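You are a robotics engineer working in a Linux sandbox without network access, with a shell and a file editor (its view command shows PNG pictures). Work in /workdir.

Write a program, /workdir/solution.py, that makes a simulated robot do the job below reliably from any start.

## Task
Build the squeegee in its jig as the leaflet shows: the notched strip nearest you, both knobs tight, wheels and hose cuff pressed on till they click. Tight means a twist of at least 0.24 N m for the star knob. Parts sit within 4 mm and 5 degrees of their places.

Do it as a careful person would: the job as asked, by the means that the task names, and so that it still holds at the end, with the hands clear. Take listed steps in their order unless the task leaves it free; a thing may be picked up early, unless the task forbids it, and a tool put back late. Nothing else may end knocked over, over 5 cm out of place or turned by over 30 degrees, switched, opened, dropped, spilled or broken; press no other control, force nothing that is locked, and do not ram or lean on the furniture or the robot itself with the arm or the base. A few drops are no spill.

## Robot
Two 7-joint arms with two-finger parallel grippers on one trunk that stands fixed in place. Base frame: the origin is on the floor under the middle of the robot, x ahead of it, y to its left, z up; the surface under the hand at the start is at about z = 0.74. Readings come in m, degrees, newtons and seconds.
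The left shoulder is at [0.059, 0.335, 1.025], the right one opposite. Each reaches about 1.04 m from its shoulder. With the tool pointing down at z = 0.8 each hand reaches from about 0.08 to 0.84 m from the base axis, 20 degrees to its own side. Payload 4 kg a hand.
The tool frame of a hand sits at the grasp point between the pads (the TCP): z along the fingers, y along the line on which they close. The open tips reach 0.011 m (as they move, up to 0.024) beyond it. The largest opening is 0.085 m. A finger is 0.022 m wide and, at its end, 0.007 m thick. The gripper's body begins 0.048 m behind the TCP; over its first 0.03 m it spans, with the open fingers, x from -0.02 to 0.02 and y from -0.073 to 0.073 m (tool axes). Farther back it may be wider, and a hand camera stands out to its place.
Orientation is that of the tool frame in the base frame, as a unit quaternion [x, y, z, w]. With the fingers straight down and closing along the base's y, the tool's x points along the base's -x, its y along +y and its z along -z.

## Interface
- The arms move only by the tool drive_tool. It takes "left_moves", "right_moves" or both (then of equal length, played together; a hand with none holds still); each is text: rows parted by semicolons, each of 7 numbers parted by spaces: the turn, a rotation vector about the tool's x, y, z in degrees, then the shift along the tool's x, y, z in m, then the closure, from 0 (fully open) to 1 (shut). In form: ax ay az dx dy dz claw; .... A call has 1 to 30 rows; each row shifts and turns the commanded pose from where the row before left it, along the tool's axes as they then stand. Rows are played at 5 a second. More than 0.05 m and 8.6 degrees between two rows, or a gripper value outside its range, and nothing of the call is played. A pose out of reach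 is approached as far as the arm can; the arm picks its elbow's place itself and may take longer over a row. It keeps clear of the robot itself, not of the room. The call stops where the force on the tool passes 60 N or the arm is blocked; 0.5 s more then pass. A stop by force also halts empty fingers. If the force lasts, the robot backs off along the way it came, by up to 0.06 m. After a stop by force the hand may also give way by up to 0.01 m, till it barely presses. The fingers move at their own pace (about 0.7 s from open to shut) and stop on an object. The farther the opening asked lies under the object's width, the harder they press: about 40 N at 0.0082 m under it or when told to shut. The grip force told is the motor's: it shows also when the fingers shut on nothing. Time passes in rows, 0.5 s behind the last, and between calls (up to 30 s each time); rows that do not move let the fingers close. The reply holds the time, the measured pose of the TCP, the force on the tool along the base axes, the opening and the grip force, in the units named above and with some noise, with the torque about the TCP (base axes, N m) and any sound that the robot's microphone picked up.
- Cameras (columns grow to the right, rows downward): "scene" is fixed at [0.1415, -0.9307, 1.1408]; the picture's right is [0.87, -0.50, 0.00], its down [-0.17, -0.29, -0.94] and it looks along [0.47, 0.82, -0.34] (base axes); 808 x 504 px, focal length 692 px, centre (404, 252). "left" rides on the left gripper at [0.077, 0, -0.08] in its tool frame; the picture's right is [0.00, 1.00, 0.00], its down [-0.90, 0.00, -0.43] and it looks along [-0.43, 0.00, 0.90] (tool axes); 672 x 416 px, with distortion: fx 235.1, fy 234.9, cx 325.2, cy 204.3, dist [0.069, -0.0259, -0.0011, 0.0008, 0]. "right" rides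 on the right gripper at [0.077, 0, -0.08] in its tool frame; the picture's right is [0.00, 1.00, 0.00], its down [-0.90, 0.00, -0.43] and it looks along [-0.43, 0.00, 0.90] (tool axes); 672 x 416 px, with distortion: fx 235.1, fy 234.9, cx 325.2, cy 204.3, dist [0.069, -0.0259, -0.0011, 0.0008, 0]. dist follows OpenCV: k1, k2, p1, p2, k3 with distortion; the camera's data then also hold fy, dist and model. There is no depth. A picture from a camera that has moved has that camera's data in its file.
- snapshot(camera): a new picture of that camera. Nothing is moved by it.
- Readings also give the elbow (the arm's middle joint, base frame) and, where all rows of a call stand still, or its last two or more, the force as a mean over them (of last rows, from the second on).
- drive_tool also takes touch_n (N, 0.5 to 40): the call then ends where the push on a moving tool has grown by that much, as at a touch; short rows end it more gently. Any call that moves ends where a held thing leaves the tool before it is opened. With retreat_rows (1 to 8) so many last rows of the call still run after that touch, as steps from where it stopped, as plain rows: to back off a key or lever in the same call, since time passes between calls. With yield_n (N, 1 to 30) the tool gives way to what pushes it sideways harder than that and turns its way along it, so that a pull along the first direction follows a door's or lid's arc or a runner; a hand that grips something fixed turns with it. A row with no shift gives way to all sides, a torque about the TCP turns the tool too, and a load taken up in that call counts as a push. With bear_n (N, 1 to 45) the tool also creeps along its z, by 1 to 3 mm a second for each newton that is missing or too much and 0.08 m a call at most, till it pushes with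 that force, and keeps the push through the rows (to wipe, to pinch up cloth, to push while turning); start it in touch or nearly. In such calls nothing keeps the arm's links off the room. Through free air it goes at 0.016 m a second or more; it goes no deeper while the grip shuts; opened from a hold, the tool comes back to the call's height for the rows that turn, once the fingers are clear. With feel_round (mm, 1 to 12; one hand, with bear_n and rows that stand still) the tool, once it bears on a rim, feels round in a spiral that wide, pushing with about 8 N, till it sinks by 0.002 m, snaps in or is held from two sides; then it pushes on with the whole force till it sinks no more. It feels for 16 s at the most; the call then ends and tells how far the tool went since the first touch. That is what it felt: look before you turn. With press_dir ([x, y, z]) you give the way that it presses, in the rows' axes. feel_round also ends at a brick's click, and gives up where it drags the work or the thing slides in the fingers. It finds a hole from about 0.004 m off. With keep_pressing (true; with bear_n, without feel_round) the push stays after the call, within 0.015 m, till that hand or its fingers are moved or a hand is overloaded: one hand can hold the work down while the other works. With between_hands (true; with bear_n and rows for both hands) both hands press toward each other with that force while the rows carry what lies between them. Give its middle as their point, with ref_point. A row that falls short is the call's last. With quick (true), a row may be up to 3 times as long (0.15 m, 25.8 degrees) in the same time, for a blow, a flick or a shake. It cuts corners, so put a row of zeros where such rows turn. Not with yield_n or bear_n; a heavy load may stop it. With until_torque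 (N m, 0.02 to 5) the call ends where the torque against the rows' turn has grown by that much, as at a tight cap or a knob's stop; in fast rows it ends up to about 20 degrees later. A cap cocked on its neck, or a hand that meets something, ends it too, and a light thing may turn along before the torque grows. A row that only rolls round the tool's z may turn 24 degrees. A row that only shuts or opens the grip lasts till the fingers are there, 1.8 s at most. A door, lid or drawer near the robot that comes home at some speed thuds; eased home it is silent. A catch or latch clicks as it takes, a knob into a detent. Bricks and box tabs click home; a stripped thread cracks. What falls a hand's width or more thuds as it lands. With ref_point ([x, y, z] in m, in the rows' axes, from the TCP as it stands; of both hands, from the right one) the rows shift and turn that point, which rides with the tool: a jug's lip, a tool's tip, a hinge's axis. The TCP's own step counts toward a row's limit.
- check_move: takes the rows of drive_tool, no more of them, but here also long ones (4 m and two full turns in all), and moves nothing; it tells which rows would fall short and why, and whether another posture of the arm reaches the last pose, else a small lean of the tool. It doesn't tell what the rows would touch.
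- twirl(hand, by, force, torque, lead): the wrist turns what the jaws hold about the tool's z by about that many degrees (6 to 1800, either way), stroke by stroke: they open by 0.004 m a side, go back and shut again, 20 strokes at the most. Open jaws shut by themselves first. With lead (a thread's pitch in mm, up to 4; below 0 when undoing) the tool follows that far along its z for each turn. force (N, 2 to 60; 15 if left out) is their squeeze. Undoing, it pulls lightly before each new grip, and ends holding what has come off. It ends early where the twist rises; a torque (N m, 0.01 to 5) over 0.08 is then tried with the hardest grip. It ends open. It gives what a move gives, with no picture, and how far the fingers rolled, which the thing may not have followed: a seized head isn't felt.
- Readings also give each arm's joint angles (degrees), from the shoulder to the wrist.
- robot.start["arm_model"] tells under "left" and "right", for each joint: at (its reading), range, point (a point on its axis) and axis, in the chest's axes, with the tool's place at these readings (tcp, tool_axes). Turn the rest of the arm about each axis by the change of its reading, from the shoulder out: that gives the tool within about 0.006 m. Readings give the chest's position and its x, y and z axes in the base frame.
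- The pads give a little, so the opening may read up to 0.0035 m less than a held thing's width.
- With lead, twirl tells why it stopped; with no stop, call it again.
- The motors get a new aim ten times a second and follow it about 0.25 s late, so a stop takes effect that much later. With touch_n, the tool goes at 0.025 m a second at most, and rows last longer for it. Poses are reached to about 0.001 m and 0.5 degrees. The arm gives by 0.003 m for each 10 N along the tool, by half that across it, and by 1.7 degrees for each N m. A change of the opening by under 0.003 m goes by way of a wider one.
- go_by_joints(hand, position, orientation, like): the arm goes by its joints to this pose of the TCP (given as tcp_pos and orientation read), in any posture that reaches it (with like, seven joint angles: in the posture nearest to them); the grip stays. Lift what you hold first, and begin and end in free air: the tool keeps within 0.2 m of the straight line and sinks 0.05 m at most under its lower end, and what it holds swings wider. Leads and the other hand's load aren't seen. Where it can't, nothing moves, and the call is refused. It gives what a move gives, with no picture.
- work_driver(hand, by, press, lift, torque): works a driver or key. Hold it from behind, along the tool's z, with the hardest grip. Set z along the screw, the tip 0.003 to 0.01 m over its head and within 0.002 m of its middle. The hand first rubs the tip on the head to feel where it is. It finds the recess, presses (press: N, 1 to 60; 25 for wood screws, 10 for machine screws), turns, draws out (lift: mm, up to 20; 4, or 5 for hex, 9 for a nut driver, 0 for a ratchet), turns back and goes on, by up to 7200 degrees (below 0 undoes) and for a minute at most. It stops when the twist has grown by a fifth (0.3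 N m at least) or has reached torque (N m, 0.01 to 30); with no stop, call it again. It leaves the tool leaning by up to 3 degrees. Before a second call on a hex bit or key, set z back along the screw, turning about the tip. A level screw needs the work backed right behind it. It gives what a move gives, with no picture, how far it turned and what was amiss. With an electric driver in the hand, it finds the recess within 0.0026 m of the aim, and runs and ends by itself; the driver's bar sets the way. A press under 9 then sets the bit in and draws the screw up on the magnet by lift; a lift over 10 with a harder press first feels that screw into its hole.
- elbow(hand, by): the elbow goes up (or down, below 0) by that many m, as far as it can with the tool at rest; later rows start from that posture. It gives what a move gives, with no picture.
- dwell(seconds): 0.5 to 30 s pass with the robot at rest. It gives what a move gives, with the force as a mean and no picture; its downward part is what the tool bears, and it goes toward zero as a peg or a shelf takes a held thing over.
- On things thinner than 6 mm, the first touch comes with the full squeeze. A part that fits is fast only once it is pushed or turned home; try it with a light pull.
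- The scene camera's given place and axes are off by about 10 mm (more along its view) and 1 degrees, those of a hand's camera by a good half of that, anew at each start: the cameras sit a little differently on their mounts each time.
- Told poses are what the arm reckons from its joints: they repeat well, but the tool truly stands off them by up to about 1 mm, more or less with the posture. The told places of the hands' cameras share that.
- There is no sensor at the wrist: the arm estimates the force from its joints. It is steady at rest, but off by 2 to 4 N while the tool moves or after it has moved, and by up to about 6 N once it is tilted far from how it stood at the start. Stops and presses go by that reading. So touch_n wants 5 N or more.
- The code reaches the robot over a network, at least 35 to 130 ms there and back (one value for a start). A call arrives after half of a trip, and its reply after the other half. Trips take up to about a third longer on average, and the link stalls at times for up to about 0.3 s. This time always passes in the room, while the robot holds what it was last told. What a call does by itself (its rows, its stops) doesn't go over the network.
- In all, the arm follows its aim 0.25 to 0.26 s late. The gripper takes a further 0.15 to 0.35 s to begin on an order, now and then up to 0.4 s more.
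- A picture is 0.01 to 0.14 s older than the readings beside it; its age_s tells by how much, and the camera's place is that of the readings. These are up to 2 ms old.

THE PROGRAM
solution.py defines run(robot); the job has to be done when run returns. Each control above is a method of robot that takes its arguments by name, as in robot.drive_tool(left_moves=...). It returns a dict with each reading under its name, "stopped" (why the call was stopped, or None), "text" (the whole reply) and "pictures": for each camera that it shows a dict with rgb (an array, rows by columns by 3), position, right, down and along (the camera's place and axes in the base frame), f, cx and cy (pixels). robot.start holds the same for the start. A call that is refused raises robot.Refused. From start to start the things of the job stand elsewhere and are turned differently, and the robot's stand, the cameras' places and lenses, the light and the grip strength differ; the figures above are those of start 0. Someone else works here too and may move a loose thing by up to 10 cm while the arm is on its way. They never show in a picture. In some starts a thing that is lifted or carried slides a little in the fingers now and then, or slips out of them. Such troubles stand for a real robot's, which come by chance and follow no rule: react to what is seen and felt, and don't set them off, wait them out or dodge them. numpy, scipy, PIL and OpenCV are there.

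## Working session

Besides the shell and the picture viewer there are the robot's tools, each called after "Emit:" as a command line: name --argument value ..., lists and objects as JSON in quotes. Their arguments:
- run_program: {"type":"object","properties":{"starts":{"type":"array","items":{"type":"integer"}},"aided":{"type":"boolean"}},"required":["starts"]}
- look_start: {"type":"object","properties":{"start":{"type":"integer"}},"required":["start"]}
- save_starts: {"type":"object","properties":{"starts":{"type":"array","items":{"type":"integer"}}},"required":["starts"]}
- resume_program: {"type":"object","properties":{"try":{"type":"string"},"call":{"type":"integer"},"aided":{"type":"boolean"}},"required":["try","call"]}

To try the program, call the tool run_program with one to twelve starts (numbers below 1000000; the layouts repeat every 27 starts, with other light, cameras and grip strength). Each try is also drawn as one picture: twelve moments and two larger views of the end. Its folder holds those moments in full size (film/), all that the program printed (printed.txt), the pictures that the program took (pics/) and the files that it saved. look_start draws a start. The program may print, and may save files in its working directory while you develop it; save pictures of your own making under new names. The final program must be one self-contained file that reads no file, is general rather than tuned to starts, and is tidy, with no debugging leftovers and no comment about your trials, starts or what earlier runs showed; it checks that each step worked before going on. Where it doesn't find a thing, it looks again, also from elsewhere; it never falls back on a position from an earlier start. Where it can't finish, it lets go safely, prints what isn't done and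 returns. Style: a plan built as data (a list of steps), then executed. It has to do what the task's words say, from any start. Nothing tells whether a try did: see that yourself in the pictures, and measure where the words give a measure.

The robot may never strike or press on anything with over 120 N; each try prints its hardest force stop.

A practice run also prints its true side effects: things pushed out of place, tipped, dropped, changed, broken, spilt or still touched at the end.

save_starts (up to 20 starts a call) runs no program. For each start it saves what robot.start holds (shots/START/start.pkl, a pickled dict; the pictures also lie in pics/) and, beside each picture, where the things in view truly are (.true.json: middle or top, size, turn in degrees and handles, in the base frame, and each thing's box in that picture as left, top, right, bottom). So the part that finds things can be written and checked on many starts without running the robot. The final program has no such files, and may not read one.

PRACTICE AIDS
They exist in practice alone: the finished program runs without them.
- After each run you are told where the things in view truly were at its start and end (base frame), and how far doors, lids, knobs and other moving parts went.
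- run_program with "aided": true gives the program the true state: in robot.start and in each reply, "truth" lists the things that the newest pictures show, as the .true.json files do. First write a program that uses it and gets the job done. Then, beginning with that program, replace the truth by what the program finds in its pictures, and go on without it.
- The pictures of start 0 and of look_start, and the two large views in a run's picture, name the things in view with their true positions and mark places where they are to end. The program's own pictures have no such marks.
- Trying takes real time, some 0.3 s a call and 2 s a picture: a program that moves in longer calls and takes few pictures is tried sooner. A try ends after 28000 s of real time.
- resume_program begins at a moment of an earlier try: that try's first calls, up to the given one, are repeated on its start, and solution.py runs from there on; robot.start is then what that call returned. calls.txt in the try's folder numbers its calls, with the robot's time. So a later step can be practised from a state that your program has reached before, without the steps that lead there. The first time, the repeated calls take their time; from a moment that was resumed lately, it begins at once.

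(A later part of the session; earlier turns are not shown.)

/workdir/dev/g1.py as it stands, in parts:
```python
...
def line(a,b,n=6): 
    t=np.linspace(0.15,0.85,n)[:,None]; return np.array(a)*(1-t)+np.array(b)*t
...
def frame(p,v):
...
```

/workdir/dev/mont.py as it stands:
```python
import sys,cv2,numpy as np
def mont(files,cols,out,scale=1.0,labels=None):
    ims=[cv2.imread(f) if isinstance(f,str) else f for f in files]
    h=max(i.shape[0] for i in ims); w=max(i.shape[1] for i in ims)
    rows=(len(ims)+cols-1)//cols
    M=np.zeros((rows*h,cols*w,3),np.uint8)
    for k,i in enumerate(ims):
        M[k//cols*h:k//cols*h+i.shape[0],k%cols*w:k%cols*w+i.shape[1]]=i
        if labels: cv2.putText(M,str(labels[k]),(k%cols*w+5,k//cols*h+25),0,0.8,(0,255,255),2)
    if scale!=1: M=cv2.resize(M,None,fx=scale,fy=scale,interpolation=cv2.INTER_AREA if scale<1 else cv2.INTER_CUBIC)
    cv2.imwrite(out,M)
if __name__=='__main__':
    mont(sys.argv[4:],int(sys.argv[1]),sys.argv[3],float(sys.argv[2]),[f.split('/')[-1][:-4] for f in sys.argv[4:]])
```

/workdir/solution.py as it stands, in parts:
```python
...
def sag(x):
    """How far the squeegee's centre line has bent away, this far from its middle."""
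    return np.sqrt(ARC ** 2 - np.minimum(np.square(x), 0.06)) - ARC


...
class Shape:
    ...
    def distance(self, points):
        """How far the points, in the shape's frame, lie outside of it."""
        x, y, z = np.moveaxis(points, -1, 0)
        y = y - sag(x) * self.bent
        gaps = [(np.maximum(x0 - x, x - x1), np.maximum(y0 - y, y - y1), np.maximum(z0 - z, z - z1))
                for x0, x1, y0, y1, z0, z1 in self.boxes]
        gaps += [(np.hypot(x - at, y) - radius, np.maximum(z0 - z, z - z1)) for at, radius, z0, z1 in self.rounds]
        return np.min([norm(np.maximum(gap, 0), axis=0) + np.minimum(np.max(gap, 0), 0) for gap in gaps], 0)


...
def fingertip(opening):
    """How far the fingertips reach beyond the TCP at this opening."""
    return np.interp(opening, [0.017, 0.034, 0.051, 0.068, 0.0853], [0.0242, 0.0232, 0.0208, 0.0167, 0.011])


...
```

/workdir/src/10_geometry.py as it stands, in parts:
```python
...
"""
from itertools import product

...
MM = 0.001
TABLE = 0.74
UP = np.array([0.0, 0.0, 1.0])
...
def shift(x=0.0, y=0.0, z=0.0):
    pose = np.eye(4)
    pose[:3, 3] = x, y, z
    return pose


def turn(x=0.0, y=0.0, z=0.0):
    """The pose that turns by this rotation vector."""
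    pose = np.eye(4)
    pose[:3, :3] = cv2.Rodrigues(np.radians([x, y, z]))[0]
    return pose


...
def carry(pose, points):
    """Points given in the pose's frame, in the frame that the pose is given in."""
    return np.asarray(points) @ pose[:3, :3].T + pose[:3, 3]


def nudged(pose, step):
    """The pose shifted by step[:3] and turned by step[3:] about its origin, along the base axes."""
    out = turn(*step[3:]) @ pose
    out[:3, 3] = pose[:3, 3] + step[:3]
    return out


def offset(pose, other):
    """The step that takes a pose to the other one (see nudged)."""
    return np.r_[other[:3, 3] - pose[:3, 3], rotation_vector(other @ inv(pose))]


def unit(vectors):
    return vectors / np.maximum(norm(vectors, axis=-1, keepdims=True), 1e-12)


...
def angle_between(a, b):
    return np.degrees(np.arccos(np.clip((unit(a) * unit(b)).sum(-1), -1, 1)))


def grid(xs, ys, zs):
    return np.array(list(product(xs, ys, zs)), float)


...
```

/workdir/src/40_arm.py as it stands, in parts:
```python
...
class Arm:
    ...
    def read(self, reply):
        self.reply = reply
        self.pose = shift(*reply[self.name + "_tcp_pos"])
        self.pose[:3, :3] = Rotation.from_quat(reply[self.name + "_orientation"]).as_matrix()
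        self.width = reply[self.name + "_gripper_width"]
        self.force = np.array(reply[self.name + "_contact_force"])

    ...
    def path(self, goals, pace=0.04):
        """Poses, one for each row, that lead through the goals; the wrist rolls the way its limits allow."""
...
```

View /workdir/dev/m.png

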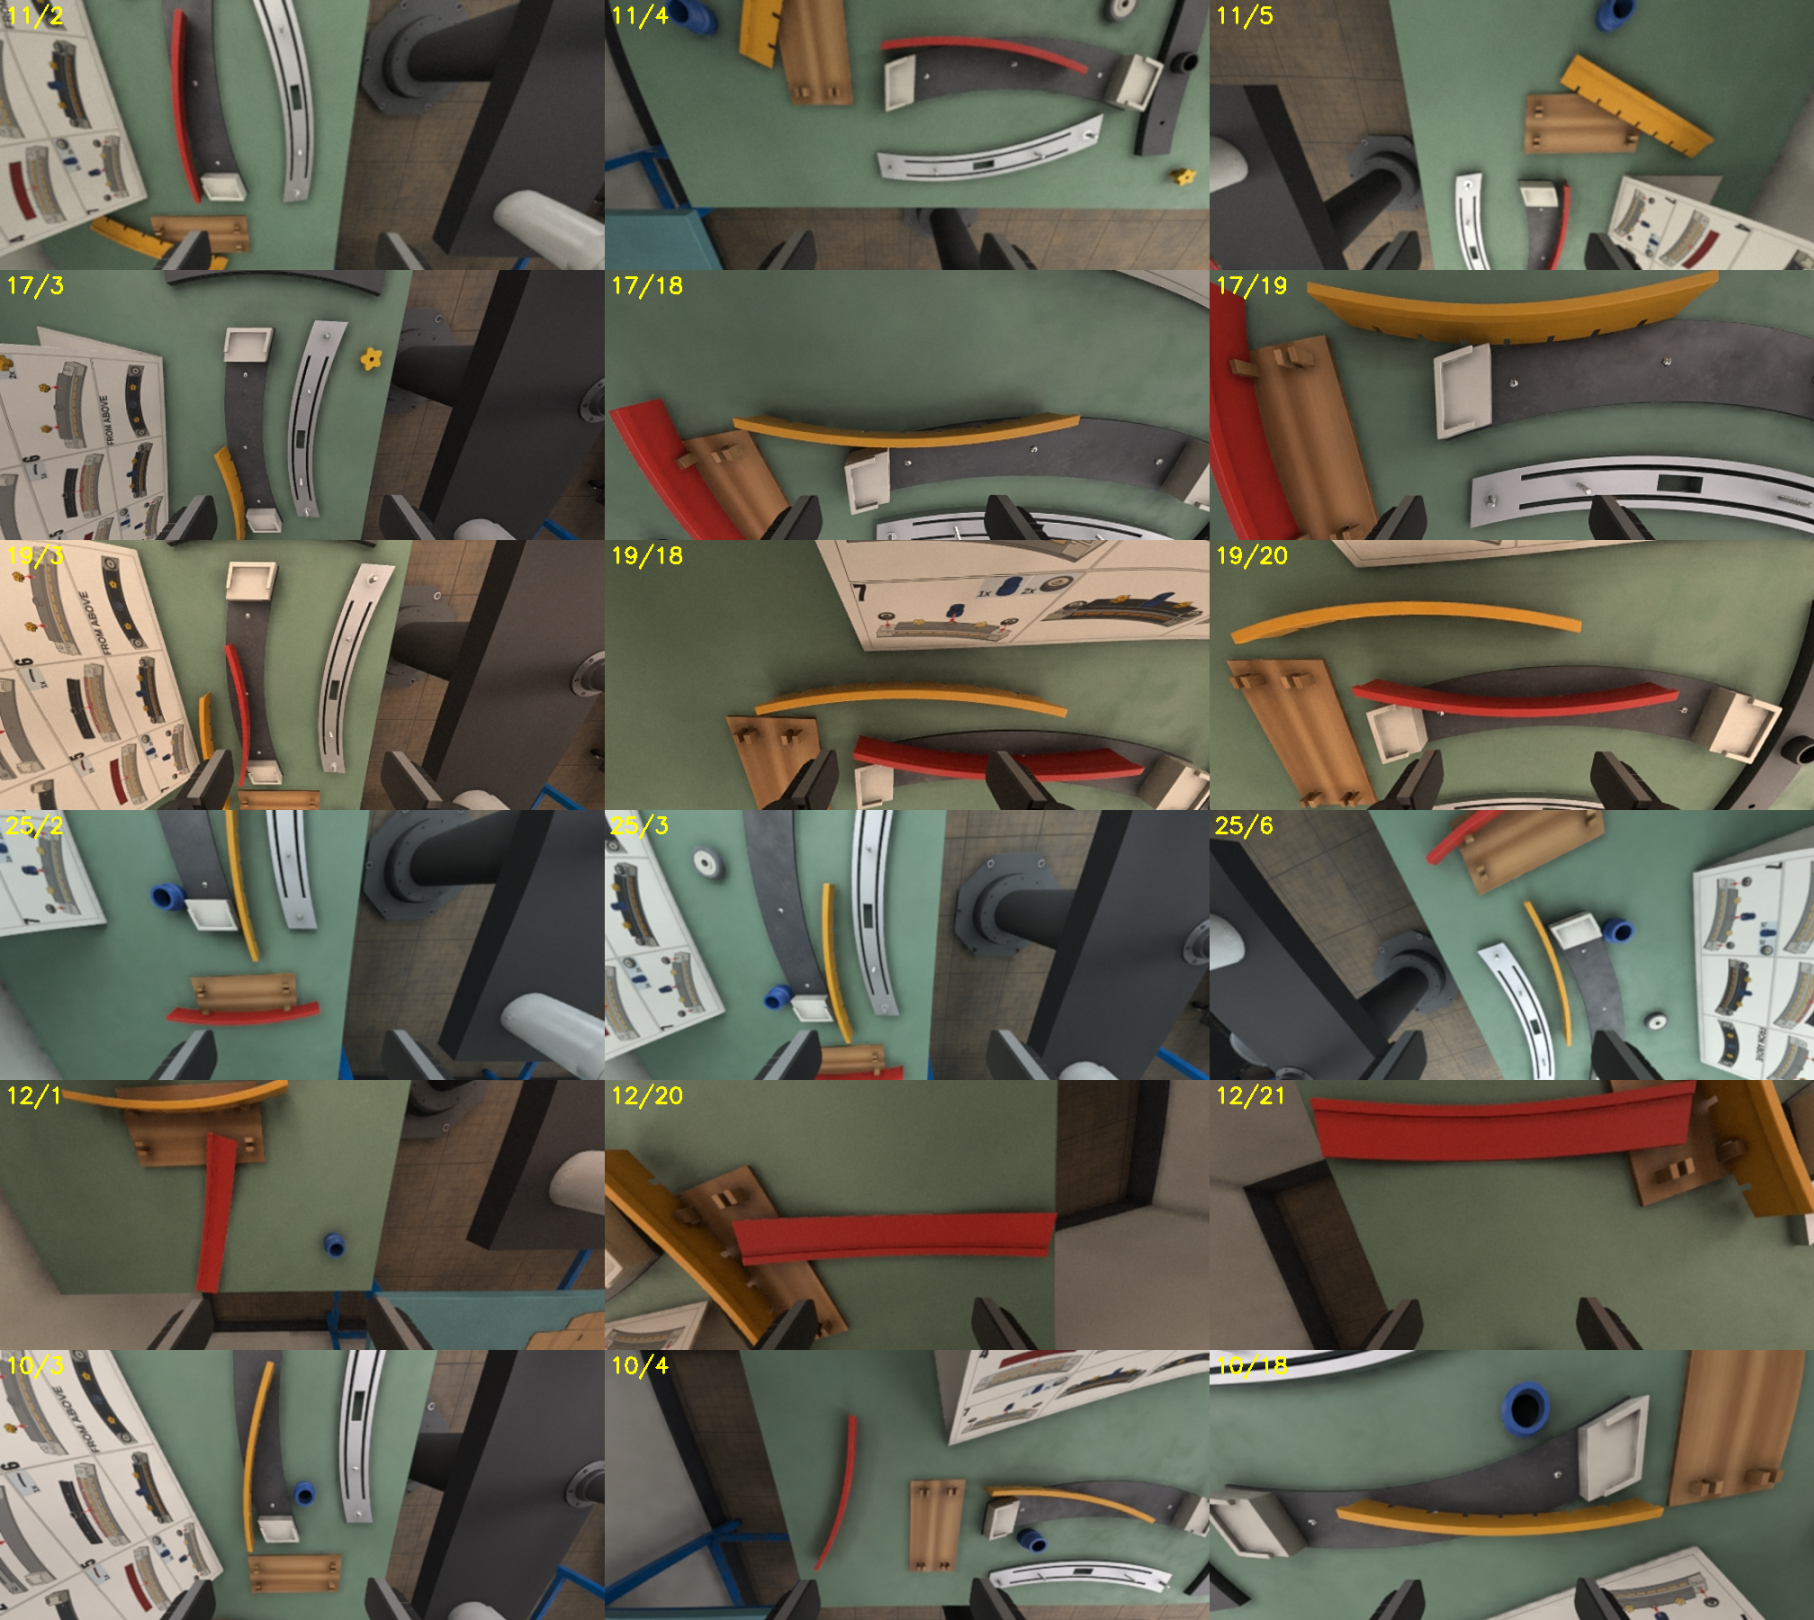

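```bash
cd /workdir; cat > src/20_shapes.py <<'E'


# ---------------------------------------------------------------- shapes
# Sizes in mm. x runs along a part, y to its convex side, z up from its underside.

ARC = 0.6

# Mixes of red, green and blue in which a face stands out from what lies behind it.
LIGHT, DARK, NOT_GREEN = (0.5, 0, 0.5), (0, -1, 0), (0.6, -1.2, 0.6)
YELLOW, RED, BLUE = (0.3, 0.5, -0.8), (0.8, -0.8, 0), (-0.5, -0.4, 0.9)


def sag(x):
    """How far the squeegee's centre line has bent away, this far from its middle."""
    return np.sqrt(ARC ** 2 - np.minimum(np.square(x), 0.06)) - ARC


def spaced(low, high, spacing):
    """Even points from low to high, the ends included."""
    return np.linspace(low, high, int(np.ceil((high - low) / spacing)) + 1)


class Box:
    """A block, or a hole in one. Its edges are looked for only if it has a tone."""

    def __init__(self, x, y, z, tone=None, hole=False):
        self.low, self.high = np.sort([x, y, z]).T * MM
        self.tone, self.hole = tone, hole

    def gaps(self, x, y, z):
        return [np.maximum(low - v, v - high) for low, high, v in zip(self.low, self.high, (x, y, z))]

    def skin(self, spacing):
        points = grid(*(spaced(low, high, spacing) for low, high in zip(self.low, self.high)))
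        return points[np.max(self.gaps(*points.T), 0) > -1e-6]

    def edges(self):
        """Points on the edges, each with the normals of its two faces."""
        for along, a, b in ((0, 2, 1), (1, 2, 0), (2, 0, 1)):
            length = self.high[along] - self.low[along]
            marks = spaced(self.low[along], self.high[along], 6 * MM if length > 0.06 else 3 * MM)
            for side_a, side_b in product((-1, 1), repeat=2):
                if not self.hole or (a, side_a) == (2, 1):
                    first, second = np.eye(3)[a] * side_a, np.eye(3)[b] * side_b
                    for mark in (marks[1:] + marks[:-1]) / 2:
                        point = np.where(first + second > 0, self.high, self.low)
                        point[along] = mark
                        yield point, first, -second if self.hole else second


class Post:
    """An upright cylinder on the centre line, or a bore; it may have five lobes."""

    def __init__(self, radius, z, x=0, tone=None, hole=False, lobes=0):
        self.radius, self.z, self.x, self.lobes = radius * MM, np.multiply(z, MM), x * MM, lobes * MM
        self.tone, self.hole = tone, hole

    def gaps(self, x, y, z):
        return [np.hypot(x - self.x, y) - self.radius + self.lobes, np.maximum(self.z[0] - z, z - self.z[1])]

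    def rim(self, spacing):
        angle = spaced(0, 2 * np.pi, min(spacing / self.radius, 0.5))[1:]
        out = np.c_[np.cos(angle), np.sin(angle), 0 * angle]
        radius, slope = self.radius + self.lobes * np.cos(5 * angle), -5 * self.lobes * np.sin(5 * angle)
        normals = unit(out * radius[:, None] - np.cross(UP, out) * slope[:, None])
        return out * radius[:, None] + [self.x, 0, 0], normals

    def skin(self, spacing):
        return np.vstack([self.rim(spacing)[0] + z * UP for z in spaced(*self.z, spacing)])

    def edges(self):
        for point, normal in zip(*self.rim(2 * MM)):
            yield point + self.z[1] * UP, UP, -normal if self.hole else normal
            if not self.hole:
                yield point + self.z[0] * UP, -UP, normal


class Shape:
    """A set of boxes and posts; a bent one follows the squeegee's arc."""

    def __init__(self, *pieces, bent=False):
        self.pieces, self.bent = pieces, bent
        self.solids = [piece for piece in pieces if not piece.hole]

    def bend(self, points):
        return points + np.outer(sag(points[:, 0]) * self.bent, [0, 1, 0])

    def distance(self, points):
        """How far the points, in the shape's frame, lie outside of it."""
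        x, y, z = np.moveaxis(points, -1, 0)
        y = y - sag(x) * self.bent
        gaps = (np.array(solid.gaps(x, y, z)) for solid in self.solids)
        return np.min([norm(np.maximum(gap, 0), axis=0) + np.minimum(gap.max(0), 0) for gap in gaps], 0)

    @cached_property
    def skin(self):
        """Points all over the surface."""
        return self.bend(np.vstack([solid.skin(max(6 * MM, norm(np.ptp(solid.skin(1), axis=0)) / 40))
                                    for solid in self.solids]))

    @cached_property
    def bounds(self):
        return self.skin.min(0), self.skin.max(0)

    @cached_property
    def edges(self):
        """Arrays of edge points, the normals of their two faces, their tones and whether they rim a hole."""
        rows = [(*edge, piece.tone, piece.hole) for piece in self.pieces if piece.tone for edge in piece.edges()]
        points, first, second, tones, holes = map(np.array, zip(*rows))
        across = 0.3 * MM * (first - second)
        bare = np.minimum(*(self.distance(self.bend(points + step)) for step in (across, -across))) > 0
        slope = points[:, 0] / (ARC + sag(points[:, 0])) * self.bent
        first, second = (unit(normal + np.outer(slope * normal[:, 1], [1, 0, 0])) for normal in (first, second))
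        return [array[bare | holes] for array in (self.bend(points), first, second, tones, holes)]


def both(size):
    return -size, size


def strip_shape(tone):
    return Shape(Box(both(150), both(4.5), (35, 43), tone), Box(both(150), both(1.7), (0, 35), tone), bent=True)


STUD, PIN, SLOT = 94, 179, 15
ENDS = (-1, 1)

JIG = Shape(Box(both(207), both(36), (0, 6), DARK),
            *(Box((162.4 * e, 207.1 * e), both(33), (6, 32), LIGHT) for e in ENDS),
            *(Box((201.4 * e, 207.1 * e), both(33), (32, 38), LIGHT) for e in ENDS),
            *(Box((175 * e, 201.4 * e), (27.3 * s, 33 * s), (32, 38), LIGHT) for e in ENDS for s in ENDS), bent=True)
FRAME = Shape(Box(both(200), both(26), (0, 12), LIGHT), Box(both(20), both(8), (0, 12), LIGHT, hole=True),
              *(Box(both(151.5), (SLOT * s - 2.6, SLOT * s + 2.6), (0, 12), LIGHT, hole=True) for s in ENDS),
              *(Post(3, (12, 36), STUD * e) for e in ENDS), *(Post(4, (12, 33), PIN * e) for e in ENDS), bent=True)
NOTCHED, PLAIN = strip_shape(YELLOW), strip_shape(RED)
COVER = Shape(Box(both(155), both(26), (0, 15), DARK), Post(15.5, (15, 31)),
              Post(12, (15, 31), 0, LIGHT, hole=True),
              *(Post(4, (0, 15), STUD * e, LIGHT, hole=True) for e in ENDS), bent=True)
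KNOB = Shape(Post(14.6, (11, 23), 0, YELLOW, lobes=2.7), Post(9, (0, 11)), Post(3.2, (0, 23), 0, YELLOW, hole=True))
WHEEL = Shape(Post(22, (0, 13), 0, NOT_GREEN), Post(15.6, (12.9, 13.4), 0, LIGHT),
              Post(4.7, (0, 13.4), 0, LIGHT, hole=True))
CUFF = Shape(Post(20.4, (0, 18)), Post(17, (18, 44), 0, BLUE), Post(12.9, (0, 44), 0, BLUE, hole=True))
LEAFLET = Shape(Box(both(215), (-3, 70), (0, 330)))

WIDEST = 0.0853


def fingertip(opening):
    """How far the fingertips reach beyond the TCP at this opening."""
    return np.interp(opening, [0.017, 0.034, 0.051, 0.068, 0.0853], [0.0242, 0.0232, 0.0208, 0.0167, 0.011])


@lru_cache
def gripper(opening):
    """The hand in its tool frame: pads, fingers, knuckles, body and camera."""
    gap, tip = opening / 2 / MM, fingertip(opening) / MM
    pieces = []
    for s in ENDS:
        pieces += [Box(both(11), (gap * s, (gap + 7) * s), (tip - 38, tip), DARK),
                   Box(both(9), ((gap + 7) * s, (gap + 13) * s), (tip - 38, tip - 10)),
                   Box(both(14), (gap * s, (gap + 26) * s), (tip - 62, tip - 38))]
    return Shape(*pieces, Box(both(20), both(gap + 31), (-85, -48)), Box(both(40), both(40), (-200, -80)),
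                 Box((40, 105), both(25), (-125, -72)))


class Thing:
    """A shape somewhere in the room."""

    def __init__(self, name, shape, pose=None):
        self.name, self.shape, self.pose = name, shape, pose

    @property
    def middle(self):
        return carry(self.pose, np.mean(self.shape.bounds, 0))

    def distance(self, points, beyond=0.03):
        """How far the points lie from it; all greater distances are given as `beyond`."""
        local = carry(inv(self.pose), points)
        low, high = self.shape.bounds
        near = ((local > low - beyond) & (local < high + beyond)).all(-1)
        distances = np.full(near.shape, float(beyond))
        if near.any():
            distances[near] = np.minimum(self.shape.distance(local[near]), beyond)
        return distances
E
sed -i 's/^from itertools import product/from functools import cached_property, lru_cache\nfrom itertools import product/' src/10_geometry.py
cat > src/30_vision.py <<'E'


# ---------------------------------------------------------------- cameras

TABLE_COLOUR = np.array([115.0, 150.0, 120.0])


def told_pose(picture):
    pose = shift(*picture["position"])
    pose[:3, :3] = Rotation.from_matrix(np.c_[picture["right"], picture["down"], picture["along"]]).as_matrix()
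    return pose


class Camera:
    """A hand camera: where it is said to sit in the tool frame, where it truly sits, and its colour balance."""

    def __init__(self, tool, picture):
        self.told = inv(tool) @ told_pose(picture)
        self.mount = self.told
        self.gain = np.ones(3)
        self.lens = {key: picture[key] for key in ("f", "fy", "cx", "cy", "dist")}


class View:
    """A picture with the place that it was taken from."""

    def __init__(self, picture, camera, opening):
        self.rgb, self.camera, self.opening = picture["rgb"], camera, round(opening, 3)
        self.tool = told_pose(picture) @ inv(camera.told)
        self.error = np.zeros(6)

    @property
    def pose(self):
        return nudged(self.tool @ self.camera.mount, self.error)

    @property
    def image(self):
        return cv2.GaussianBlur(self.rgb.astype(np.float32), (0, 0), 0.6) * self.camera.gain.astype(np.float32)

    def project(self, points):
        """The pixels of points of the room; far outside for those that the lens does not take in."""
        x, y, z = np.moveaxis(carry(inv(self.pose), points), -1, 0)
        x, y = x / np.maximum(z, 1e-3), y / np.maximum(z, 1e-3)
        square = x * x + y * y
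        lens = self.camera.lens
        k1, k2, p1, p2 = lens["dist"][:4]
        swell = 1 + np.minimum(square, 3) * (k1 + k2 * np.minimum(square, 3))
        column = (x * swell + 2 * p1 * x * y + p2 * (square + 2 * x * x)) * lens["f"] + lens["cx"]
        row = (y * swell + 2 * p2 * x * y + p1 * (square + 2 * y * y)) * lens["fy"] + lens["cy"]
        return np.clip(np.stack([column, row], -1), -3000, 3000)

    @cached_property
    def open_part(self):
        """The pixels that the camera's own hand leaves free."""
        free = np.zeros(self.rgb.shape[:2], np.uint8)
        free[3:-3, 3:-3] = 1
        for solid in gripper(self.opening).solids[:-2]:
            pixels = self.project(carry(self.tool, solid.skin(0.02)))
            cv2.fillConvexPoly(free, cv2.convexHull(pixels.round().astype(np.int32)), 0)
        return cv2.erode(free, np.ones((7, 7), np.uint8))

    def shows(self, pixels):
        return sample(self.open_part, pixels, cv2.INTER_NEAREST) > 0


def sample(image, pixels, how=cv2.INTER_LINEAR):
    """The image's values at a list or a table of pixels."""
    table = pixels.astype(np.float32)
    return cv2.remap(image, table[None], None, how)[0] if table.ndim == 2 else cv2.remap(image, table, None, how)


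# ---------------------------------------------------------------- measuring by edges

RAY = np.r_[2:20:2, 20:50:3, 50:125:6, 140:330:40] * MM
ARM_ERROR = np.array([0.6 * MM] * 3 + [0.12] * 3)
FIXED = np.array([1e-6] * 3 + [1e-4] * 3)


def slack(across, up, tilt, twist):
    """How far a pose may be off: in mm sideways and upwards, in degrees of tilt and twist."""
    return np.array([across * MM, across * MM, up * MM, tilt, tilt, twist])


def visible_edges(view, thing, scene):
    """The edge points of a thing that should show: their indices, their way in the picture and their tones."""
    points, first, second, tones, holes = thing.shape.edges
    points, first, second = carry(thing.pose, points), first @ thing.pose[:3, :3].T, second @ thing.pose[:3, :3].T
    sight = view.pose[:3, 3] - points
    faces = [(normal * sight).sum(1) > 0 for normal in (first, second)]
    crease = faces[0] & faces[1]
    first_inside = np.where(crease, first[:, 2] > second[:, 2], faces[0])
    shown = np.where(crease, abs(first[:, 2] - second[:, 2]) > 0.5, faces[0] | faces[1] & ~holes)
    index = np.flatnonzero(shown & view.shows(view.project(points)))
    lift = first + second * ~holes[:, None]
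    rays = (points + 0.4 * MM * lift)[index, None] + unit(sight)[index, None] * RAY[:, None]
    for other in [thing] + [other for other in scene if other is not thing]:
        margin = 0 if other is thing else np.minimum(RAY / 10, 1.5 * MM)
        clear = (other.distance(rays, 2 * MM) > margin).all(1)
        index, rays = index[clear], rays[clear]
    way = np.cross(first, second) * np.where(first_inside, 1, -1)[:, None]
    return index, way[index], np.where((crease & ~holes)[:, None], 1 / 3, tones)[index]


def find_edges(view, image, points, way, tones, reach):
    """Looks across each edge for the steepest fall of its tone. Gives pixels, normals and which were found."""
    pixels = view.project(points)
    along = unit(view.project(points + 0.1 * MM * way) - pixels)
    normals = along[:, ::-1] * [-1, 1]
    reach = np.clip(reach * view.camera.lens["f"] / norm(points - view.pose[:3, 3], axis=1), 2, 30)
    steps = np.arange(-np.ceil(reach.max()) - 1, np.ceil(reach.max()) + 1.1, 0.5)
    lines = pixels[:, None] + normals[:, None] * steps[:, None]
    profile = sum(sample(image, lines + along[:, None] * side) for side in (-1, 0, 1)) / 3
    tone = np.einsum("nsc,nc->ns", profile, tones)
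    fall, steps = tone[:, :-2] - tone[:, 2:], steps[2:-2]
    before, here, after = fall[:, :-2], fall[:, 1:-1], fall[:, 2:]
    peaks = (here > 3) & (here >= before) & (here > after) & (abs(steps) <= reach[:, None])
    peaks &= view.shows(lines[:, 2:-2])
    best = np.arange(len(points)), np.argmax(peaks * here * (1 - 0.6 * (steps / reach[:, None]) ** 2), 1)
    fine = 0.25 * (before - after)[best] / np.minimum((before - 2 * here + after)[best], -1e-6)
    return pixels + normals * (steps[best[1]] + fine)[:, None], normals, peaks[best], reach


def fit(views, slacks, scene=(), reaches=(6, 3, 1.5, 1), cameras=(), exact=None):
    """Moves the things (the keys of slacks) till their edges lie on those in the views.

    Each view may be off by the arm's error, except the exact one; the given cameras may turn about
    their fingertips. Gives for each thing the share of its edges that agree with the pictures.
    """
    things, start = list(slacks), {thing: thing.pose for thing in slacks}
    column = {key: np.arange(6) + 6 * i for i, key in enumerate([*things, *views, *cameras])}
    spread = np.concatenate([*slacks.values(), *(FIXED if view is exact else ARM_ERROR for view in views),
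                             *(slack(0.4, 0.4, 1, 1) for _ in cameras)])
    for reach in reaches:
        matches, tally = [], {thing: np.array([0.0, 10.0]) for thing in things}
        for view in views:
            image = view.image
            for thing in things:
                index, way, tones = visible_edges(view, thing, scene)
                if len(index):
                    local = thing.shape.edges[0][index]
                    *found, hit, pixel_reach = find_edges(view, image, carry(thing.pose, local), way, tones, reach * MM)
                    matches.append((view, thing, local[hit], found[0][hit], found[1][hit], pixel_reach[hit]))
                    tally[thing][1] += len(index)
        for last in (False, False, True):
            strayed = np.concatenate([*(offset(start[thing], thing.pose) for thing in things),
                                      *(view.error for view in views), np.zeros(6 * len(cameras))])
            normal, right = np.diag(spread ** -2), -strayed / spread ** 2
            for view, thing, local, targets, normals, pixel_reach in matches:
                points = carry(thing.pose, local)
                pixels = view.project(points[:, None] + np.eye(4, 3, -1) * 1e-5)
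                miss = ((pixels[:, 0] - targets) * normals).sum(1)
                slope = np.einsum("nkc,nc->nk", pixels[:, 1:] - pixels[:, :1], normals) / 1e-5

                def lever(pivot):
                    return np.c_[slope, np.radians(np.cross(points - pivot, slope))]

                blocks, keys = [lever(thing.pose[:3, 3]), -lever(view.pose[:3, 3])], [thing, view]
                if view.camera in cameras:
                    blocks.append(-lever(view.tool[:3, 3]) @ np.kron(np.eye(2), view.tool[:3, :3]))
                    keys.append(view.camera)
                rows, at = np.hstack(blocks), np.concatenate([column[key] for key in keys])
                weight = 1 / (1 + (miss / (pixel_reach / 4)) ** 2)
                normal[np.ix_(at, at)] += rows.T @ (rows * weight[:, None])
                right[at] -= rows.T @ (miss * weight)
                tally[thing][0] += last * (abs(miss) < 1).sum()
            step = np.linalg.solve(normal * np.outer(spread, spread), right * spread) * spread
            for thing in things:
                thing.pose = nudged(thing.pose, step[column[thing]])
            for view in views:
                view.error = view.error + step[column[view]]
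            for camera in cameras:
                camera.mount = nudged(np.eye(4), step[column[camera]]) @ camera.mount
    return {thing: agree / expected for thing, (agree, expected) in tally.items()}
E
cat > dev/lib.py <<'E'
import sys,pickle,glob,time,json
sys.path.insert(0,'/workdir/dev')
exec(''.join(open(f).read() for f in sorted(glob.glob('/workdir/src/[1-3]*.py'))))
from mont import mont
np.set_printoptions(precision=3,suppress=True,linewidth=170)
K=np.array([1e3]*3+[1]*3)
def rpose(r,h):
    T=shift(*r[h+'_tcp_pos']); T[:3,:3]=Rotation.from_quat(r[h+'_orientation']).as_matrix(); return T
def load(run):
    st=pickle.load(open(run+'/start.pkl','rb')); cams={h:Camera(rpose(st,h),st['pictures'][h]) for h in ('left','right')}
    vs=[]
    for f in sorted(glob.glob(run+'/snap_*.pkl')):
        r=pickle.load(open(f,'rb')); h=list(r['pictures'])[0]
        v=View(r['pictures'][h],cams[h],r['last'][h+'_gripper_width']); v.h=h; v.tag=r['tag']; v.truth=r.get('truth'); v.last=r['last']; v.read=rpose(r['last'],h); vs.append(v)
    return st,cams,vs
def draw(v,things,scene=(),scale=2,crop=False,mask=False):
    im=cv2.resize(v.rgb[:,:,::-1],None,fx=scale,fy=scale,interpolation=cv2.INTER_CUBIC); allp=[]
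    if mask: im[cv2.resize(v.open_part,None,fx=scale,fy=scale)==0,2]+=60
    for t in things:
        try: i,w,_=visible_edges(v,t,scene); P=t.shape.edges[0][i]
        except ValueError: P=t.shape.skin
        uv=(v.project(carry(t.pose,P))+.5)*scale-.5; allp.append(uv)
        for p in uv: cv2.circle(im,(int(p[0]*16),int(p[1]*16)),14,(255,0,255),-1,cv2.LINE_AA,4)
    if crop:
        uv=np.vstack(allp)
        if len(uv): a=np.maximum(uv.min(0)-25,0).astype(int); b=(uv.max(0)+25).astype(int); im=im[a[1]:b[1],a[0]:b[0]]
    return im
RUNS=['runs/012_start2']+sorted(glob.glob('runs/013_*'),key=lambda s:int(s.split('start')[1]))
E
cat > dev/t1.py <<'E'
from lib import *
ims=[]
for run in RUNS:
    st,cams,vs=load(run)
    for h in ('left','right'):
        sv=[v for v in vs if v.h==h and v.tag=='survey']
        v=sv[0]; rgb=np.sort([x.rgb for x in sv],0)[-2]; v.rgb=rgb; v.open_part=np.ones(rgb.shape[:2],np.uint8)
        g=gripper(v.opening); pads=Thing('p',Shape(g.solids[0],g.solids[3]),v.tool)
        s=fit([v],{pads:slack(8,8,1e-3,1e-3)},reaches=(15,15,10,6,3,1.5,1),exact=v)
        print(run,h,offset(v.tool,pads.pose)[:3]@v.tool[:3,:3]*1e3,s[pads])
        if len(ims)<6: ims.append(draw(v,[pads],scale=3)[620:1080,450:1550])
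mont(ims,2,'dev/m.png',0.85)
E
python3 dev/t1.py
```

```text
runs/012_start2 left [-2.132 -1.236  1.439] 0.4296875
runs/012_start2 right [-7.852 -3.919 -3.749] 0.3828125
runs/013_start8 left [-4.713 -4.473 -2.58 ] 0.34375
runs/013_start8 right [2.508 0.351 3.105] 0.2421875
runs/013_start10 left [-3.267 -1.299  2.372] 0.40625
runs/013_start10 right [ 5.079 -0.31  -8.93 ] 0.390625
runs/013_start11 left [ 2.07   0.392 -5.339] 0.3828125
runs/013_start11 right [-0.728  2.715 -2.977] 0.4140625
runs/013_start12 left [ 0.091 -2.923  3.618] 0.234375
runs/013_start12 right [ 4.372  0.837 -7.832] 0.21875
runs/013_start14 left [-1.432 -8.33   2.419] 0.296875
runs/013_start14 right [ 2.012  2.453 -2.447] 0.3125
runs/013_start16 left [-1.724 -5.945 -4.917] 0.421875
runs/013_start16 right [-4.424 -5.991 -9.938] 0.3125
runs/013_start17 left [ 4.647  3.389 -3.619] 0.3515625
runs/013_start17 right [-0.199  1.192  2.579] 0.359375
runs/013_start19 left [6.759 6.86  7.025] 0.2578125
runs/013_start19 right [-1.704  3.752  3.744] 0.4140625
runs/013_start20 left [-3.465 -2.368  3.723] 0.390625
runs/013_start20 right [-4.6    1.712 -2.645] 0.375
runs/013_start23 left [ 0.263 -1.3    6.084] 0.3515625
runs/013_start23 right [ 2.752  4.843 -8.169] 0.28125
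runs/013_start25 left [ 7.124  2.731 -3.526] 0.359375
runs/013_start25 right [ 4.968 -0.08  -5.531] 0.3671875
runs/013_start26 left [0.364 3.394 1.532] 0.359375
runs/013_start26 right [ 2.431  2.608 -7.559] 0.3046875
```

View /workdir/dev/m.png

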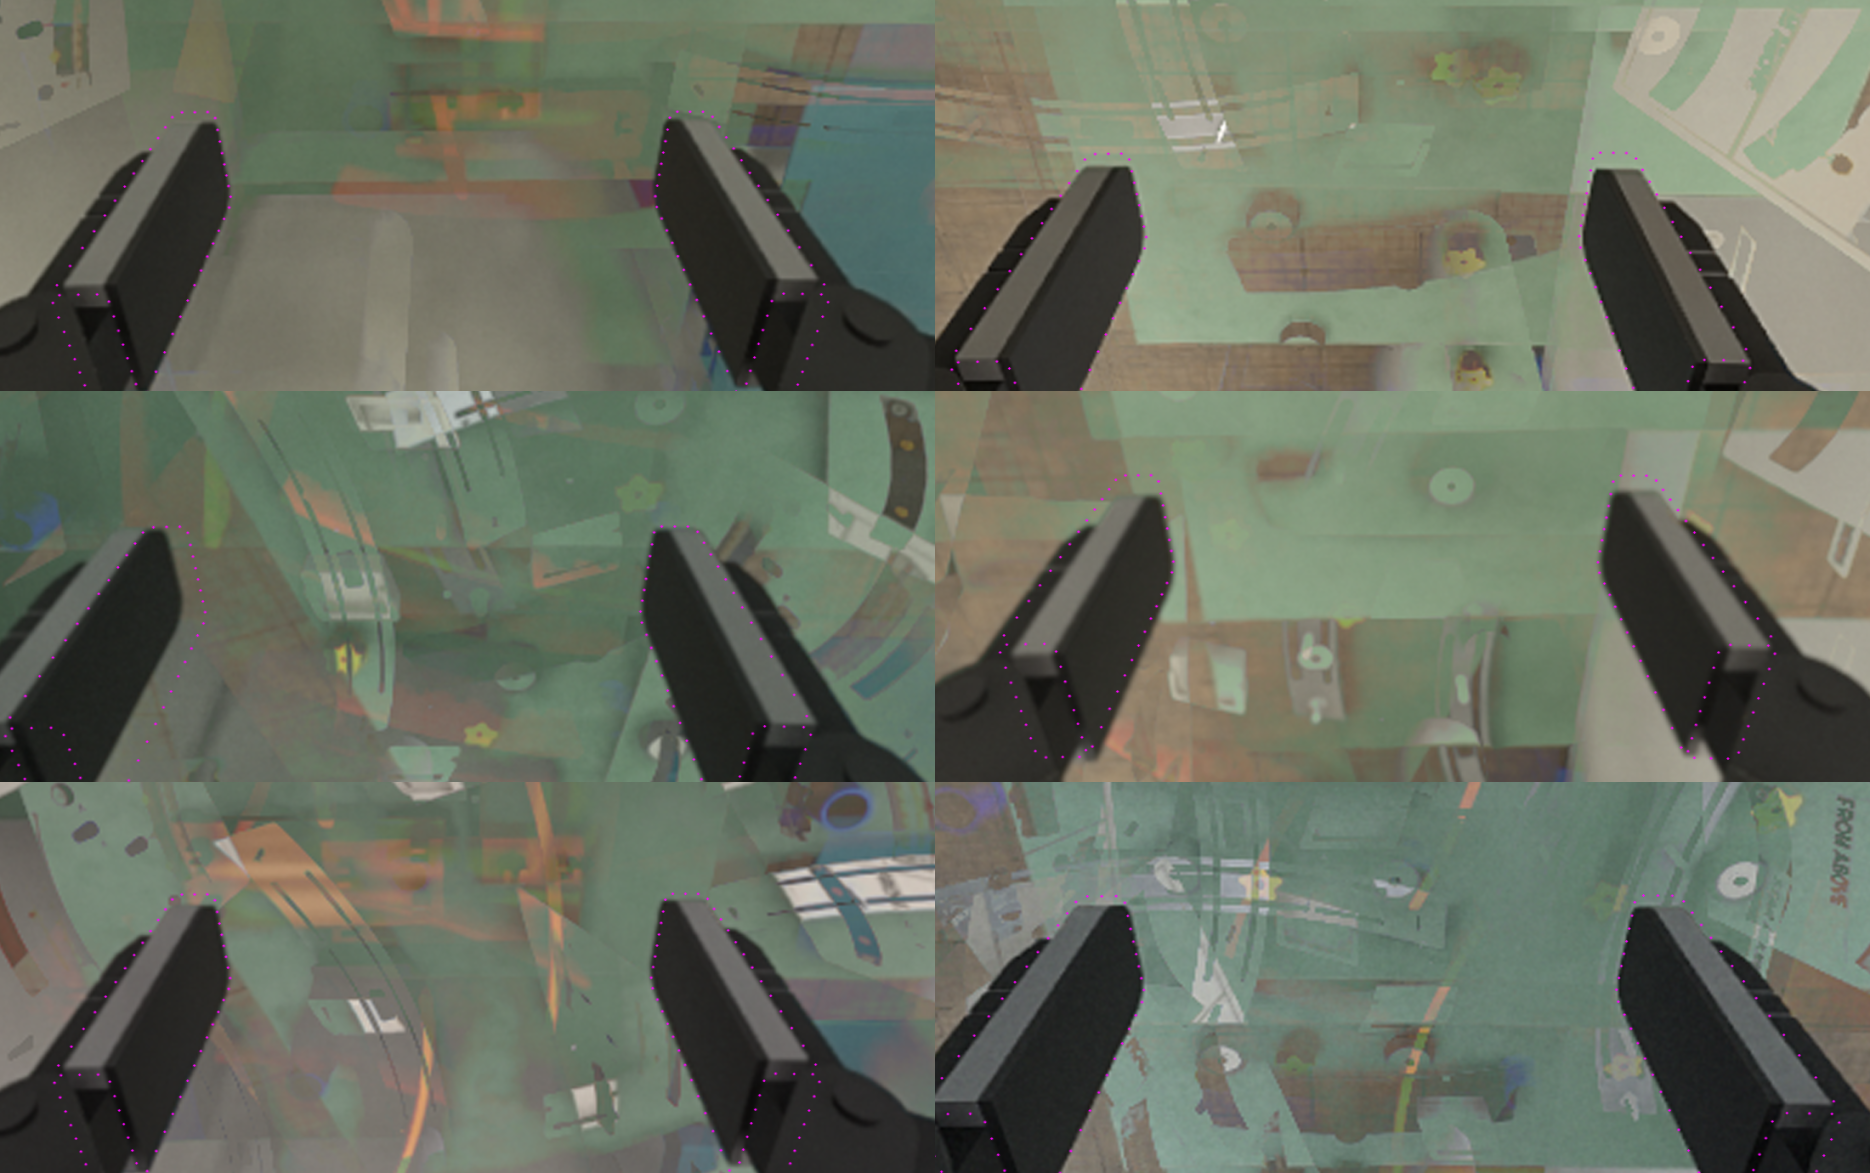

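```bash
cd /workdir; python3 - <<'E'
s=open('src/30_vision.py').read()
a=s.index('class Camera:'); b=s.index('def sample(')
s=s[:a]+'''class Camera:
    """A hand camera: where it is said to sit in the tool frame, where it truly sits, and its colour balance."""

    def __init__(self, tool, picture):
        self.told = inv(tool) @ told_pose(picture)
        self.lens, self.size = picture, picture["rgb"].shape[:2]
        self.gain = np.ones(3, np.float32)
        self.remount(self.told)

    def remount(self, mount):
        self.mount, self.masks = mount, {}

    def project(self, points):
        """The pixels of points given in the camera's frame."""
        x, y, z = np.moveaxis(points, -1, 0)
        x, y = x / np.maximum(z, 1e-3), y / np.maximum(z, 1e-3)
        square = np.minimum(x * x + y * y, 3)
        k1, k2, p1, p2 = self.lens["dist"][:4]
        swell = 1 + square * (k1 + k2 * square)
        bent_x = x * (swell + 2 * p1 * np.clip(y, -2, 2)) + p2 * (square + 2 * np.minimum(x * x, 3))
        bent_y = y * (swell + 2 * p2 * np.clip(x, -2, 2)) + p1 * (square + 2 * np.minimum(y * y, 3))
        pixels = np.stack([bent_x * self.lens["f"] + self.lens["cx"], bent_y * self.lens["fy"] + self.lens["cy"]], -1)
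        return np.clip(pixels, -3000, 3000)

    def mask(self, opening):
        """The pixels that the camera's own hand leaves free."""
        if opening not in self.masks:
            free = np.zeros(self.size, np.uint8)
            free[1:-1, 1:-1] = 1
            for solid in gripper(opening).solids[:-2]:
                pixels = self.project(carry(inv(self.mount), solid.skin(0.02)))
                cv2.fillConvexPoly(free, cv2.convexHull(pixels.round().astype(np.int32)), 0)
            self.masks[opening] = cv2.erode(free, np.ones((7, 7), np.uint8))
        return self.masks[opening]


class View:
    """A picture with the place that it was taken from."""

    def __init__(self, picture, camera, opening):
        self.smooth = cv2.GaussianBlur(picture["rgb"].astype(np.float32), (0, 0), 0.6)
        self.camera, self.opening = camera, round(opening, 3)
        self.tool = told_pose(picture) @ inv(camera.told)
        self.error = np.zeros(6)

    @property
    def pose(self):
        return nudged(self.tool @ self.camera.mount, self.error)

    def project(self, points):
        return self.camera.project(carry(inv(self.pose), points))

    def shows(self, pixels):
        return sample(self.camera.mask(self.opening), pixels, cv2.INTER_NEAREST) > 0

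    def colours(self, pixels):
        return sample(self.smooth, pixels) * self.camera.gain


'''+s[b:]
s=s.replace("def find_edges(view, image, points","def find_edges(view, points").replace("sample(image, lines + along[:, None] * side)","view.colours(lines + along[:, None] * side)").replace("            image = view.image\n","").replace("find_edges(view, image, carry","find_edges(view, carry")
s=s.replace("*(slack(0.4, 0.4, 1, 1) for _ in cameras)","*(slack(6, 6, 0.7, 0.7) for _ in cameras)").replace("camera.mount = nudged(np.eye(4), step[column[camera]]) @ camera.mount","camera.remount(nudged(np.eye(4), step[column[camera]]) @ camera.mount)")
s=s.replace("""the given cameras may turn about
    their fingertips.""","""the mounts of the given cameras
    are fitted too.""")
open('src/30_vision.py','w').write(s)
s=open('dev/lib.py').read()
s=s.replace("v.h=h;","v.h=h; v.rgb=r['pictures'][h]['rgb'];").replace("v.open_part","v.camera.mask(v.opening)")
open('dev/lib.py','w').write(s)
E
cat > src/35_search.py <<'E'


# ---------------------------------------------------------------- finding things by colour

CELL = 2.5 * MM
BENCH = (0.2, 1.05), (-0.8, 0.8)


def balance_colours(camera, views):
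    """Sets the camera's gains so that the table has its known colour."""
    points = grid(spaced(0.45, 0.8, 0.01), spaced(-0.55, 0.55, 0.01), [TABLE])
    colours = []
    for view in views:
        pixels = view.project(points)
        colours.append(sample(view.smooth, pixels)[view.shows(pixels)] + 1)
    colours = np.vstack(colours)
    greenness = 2 * colours[:, 1] / (colours[:, 0] + colours[:, 2])
    table = colours[abs(greenness - np.percentile(greenness, 70)) < 0.06]
    camera.gain = (TABLE_COLOUR / np.median(table, 0)).astype(np.float32)


def ramp(value, none, full):
    return np.clip((value - none) / (full - none), 0, 1)


def colour_classes(colours):
    """How much each colour belongs to each class, from 0 to 1."""
    red, green, blue = np.moveaxis(colours, -1, 0)
    level = (red + green + blue) / 3
    warm, lush = (red - green) / (level + 10), (green - blue) / (level + 10)
    grey = ramp(abs(warm), 0.2, 0.11) * ramp(abs(lush - 0.03), 0.26, 0.16)
    return {"table": ramp(warm, -0.08, -0.16) * ramp(lush, 0.02, 0.1),
            "light": grey * ramp(level, 105, 135),
            "dark": grey * ramp(level, 140, 110),
            "yellow": ramp(lush, 0.42, 0.6) * ramp(warm, 0, 0.1),
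            "red": ramp(warm, 0.7, 1.0) * ramp(lush, 0.45, 0.3),
            "blue": ramp(lush, -0.2, -0.4)}


class Chart:
    """What several views show of the table, as level maps of the colour classes."""

    def __init__(self, views):
        self.views, self.layers = views, {}
        self.xs, self.ys = (np.arange(*span, CELL) for span in BENCH)

    def layer(self, height):
        """The classes this many mm over the table: their mean over the views, and the most table that any shows."""
        if height not in self.layers:
            points = np.stack(np.meshgrid(self.xs, self.ys, [TABLE + height * MM], indexing="ij"), -1)[:, :, 0]
            sums, total, bare = {}, 1e-6, 0
            for view in self.views:
                pixels = view.project(points)
                weight = view.shows(pixels) / norm(points - view.pose[:3, 3], axis=-1) ** 4
                classes = colour_classes(view.colours(pixels))
                sums = {name: sums.get(name, 0) + share * weight for name, share in classes.items()}
                total, bare = total + weight, np.maximum(bare, classes["table"] * (weight > 0))
            self.layers[height] = {"bare": bare, **{name: share / total for name, share in sums.items()}}
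        return self.layers[height]

    def at(self, height, name, points):
        cells = np.round((points[..., :2] - [self.xs[0], self.ys[0]]) / CELL).astype(int)
        return self.layer(height)[name][cells[..., 0].clip(0, len(self.xs) - 1), cells[..., 1].clip(0, len(self.ys) - 1)]

    def search(self, pattern, twists, count):
        """The best places for a pattern, as (score, pose on the table), the best first."""
        height, name, _, points = pattern[0]
        spots = grid(self.xs[::2], self.ys[::2], [TABLE])
        spots = spots[self.at(height, name, spots) > 0.3]
        found = []
        for twist in twists:
            spin = turn(z=twist)[:3, :3].T
            origins = spots - points[len(points) // 2] @ spin
            score = np.ones(len(origins))
            for height_, name_, wanted, points_ in pattern:
                share = self.at(height_, name_, origins[:, None] + points_ @ spin).mean(1)
                score = score * (share if wanted else 1 - share)
                origins, score = origins[score > 0.1], score[score > 0.1]
            found += [(score[i], shift(*origins[i]) @ turn(z=twist)) for i in np.argsort(-score)[:300 // len(twists) + 3]]
        best = []
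        for score, pose in sorted(found, key=lambda item: -item[0]):
            if all(norm(pose[:3, 3] - other[:3, 3]) > 0.03 or angle_between(pose[:3, 0], other[:3, 0]) > 30
                   for _, other in best):
                best.append((score, pose))
                if len(best) == count:
                    break
        return best


def band(length, *ys, start=0, bent=True):
    """Points in mm along a part, at these distances from its centre line."""
    points = grid(spaced(start or -length, length, 20), ys, [0]) * MM
    return points + np.outer(sag(points[:, 0]) * bent, [0, 1, 0])


def ends(x, *ys, bent=True):
    return np.vstack([band(x * e, *ys, start=x * e, bent=bent) for e in ENDS])


def ring(*radii):
    return np.vstack([Post(radius, (0, 0)).rim(0.008)[0] for radius in radii])


def standing_pattern(colour):
    return [(40, colour, True, band(140, 0)), (12, colour, True, band(140, 0)),
            (40, colour, False, band(140, -15, 15)), (40, colour, False, ends(160, 0))]


def lying_pattern(colour):
    return [(12, colour, True, band(140, -15, 0, 15, bent=False)), (12, colour, False, band(140, -30, 30, bent=False)),
            (12, colour, False, ends(160, -12, 0, 12, bent=False))]


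# A pattern is a list of (height in mm, colour class, whether it should show, points).
PATTERNS = {
    JIG: [(12, "dark", True, band(140, -24, 0, 24)), (32, "light", True, band(197, -22, 0, 22, start=172)),
          (32, "light", True, band(-172, -22, 0, 22, start=-197)), (12, "dark", False, band(140, -46, 46)),
          (32, "light", False, ends(220, -20, 0, 20))],
    FRAME: [(12, "light", True, band(190, -21, 0, 21)), (12, "light", False, band(190, -34, 34)),
            (12, "light", False, ends(210, -18, 0, 18))],
    COVER: [(12, "dark", True, band(145, -19, 0, 19)), (12, "dark", False, band(145, -35, 35)),
            (12, "dark", False, ends(166, -18, 0, 18))],
    NOTCHED: standing_pattern("yellow"),
    PLAIN: standing_pattern("red"),
    KNOB: [(22, "yellow", True, ring(6, 10)), (22, "yellow", False, ring(25))],
    WHEEL: [(12, "light", True, ring(8, 12)), (12, "light", False, ring(21, 30)), (12, "table", True, ring(31)),
            (12, "table", False, ring(18))],
    CUFF: [(22, "blue", True, ring(15)), (40, "blue", False, ring(30))],
}
E
cat > dev/t2.py <<'E'
from lib import *
ims=[]
for run in RUNS:
    st,cams,vs=load(run); sv=[v for v in vs if v.tag=='survey']
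    for h,c in cams.items(): balance_colours(c,[v for v in sv if v.camera is c])
    t=time.time(); ch=Chart(sv); L=ch.layer(12); t1=time.time()-t
    im=sum(L[k][...,None]*np.array(c) for k,c in dict(table=(0,90,0),light=(255,255,255),dark=(110,110,110),yellow=(0,220,255),red=(0,0,255),blue=(255,80,0)).items())
    ims.append(im.clip(0,255).astype(np.uint8)[::-1,::-1])
    print(run,[c.gain for c in cams.values()],round(t1,1))
mont(ims[:12],3,'dev/m.png',1.0,[r[-7:] for r in RUNS])
E
python3 dev/t2.py
```

```text
runs/012_start2 [array([1.261, 1.371, 1.391], dtype=float32), array([1.014, 1.145, 1.146], dtype=float32)] 0.5
runs/013_start8 [array([1.335, 1.393, 1.373], dtype=float32), array([1.002, 1.111, 1.099], dtype=float32)] 0.4
runs/013_start10 [array([1.283, 1.44 , 1.35 ], dtype=float32), array([1.258, 1.314, 1.198], dtype=float32)] 0.4
runs/013_start11 [array([1.091, 1.199, 1.169], dtype=float32), array([0.927, 1.046, 1.027], dtype=float32)] 0.4
runs/013_start12 [array([1.248, 1.514, 1.551], dtype=float32), array([1.041, 1.19 , 1.17 ], dtype=float32)] 0.4
runs/013_start14 [array([1.307, 1.37 , 1.326], dtype=float32), array([0.954, 1.065, 1.04 ], dtype=float32)] 0.4
runs/013_start16 [array([1.098, 1.272, 1.298], dtype=float32), array([0.977, 1.092, 1.071], dtype=float32)] 0.4
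runs/013_start17 [array([1.261, 1.443, 1.379], dtype=float32), array([0.932, 1.045, 1.003], dtype=float32)] 0.4
runs/013_start19 [array([1.071, 1.312, 1.376], dtype=float32), array([0.975, 1.119, 1.116], dtype=float32)] 0.4
runs/013_start20 [array([1.332, 1.434, 1.443], dtype=float32), array([1.13 , 1.163, 1.122], dtype=float32)] 0.4
runs/013_start23 [array([0.968, 1.088, 1.113], dtype=float32), array([0.885, 0.943, 0.977], dtype=float32)] 0.4
runs/013_start25 [array([1.141, 1.164, 1.067], dtype=float32), array([0.914, 0.967, 0.886], dtype=float32)] 0.4
runs/013_start26 [array([1.239, 1.381, 1.446], dtype=float32), array([1.007, 1.121, 1.165], dtype=float32)] 0.4
```

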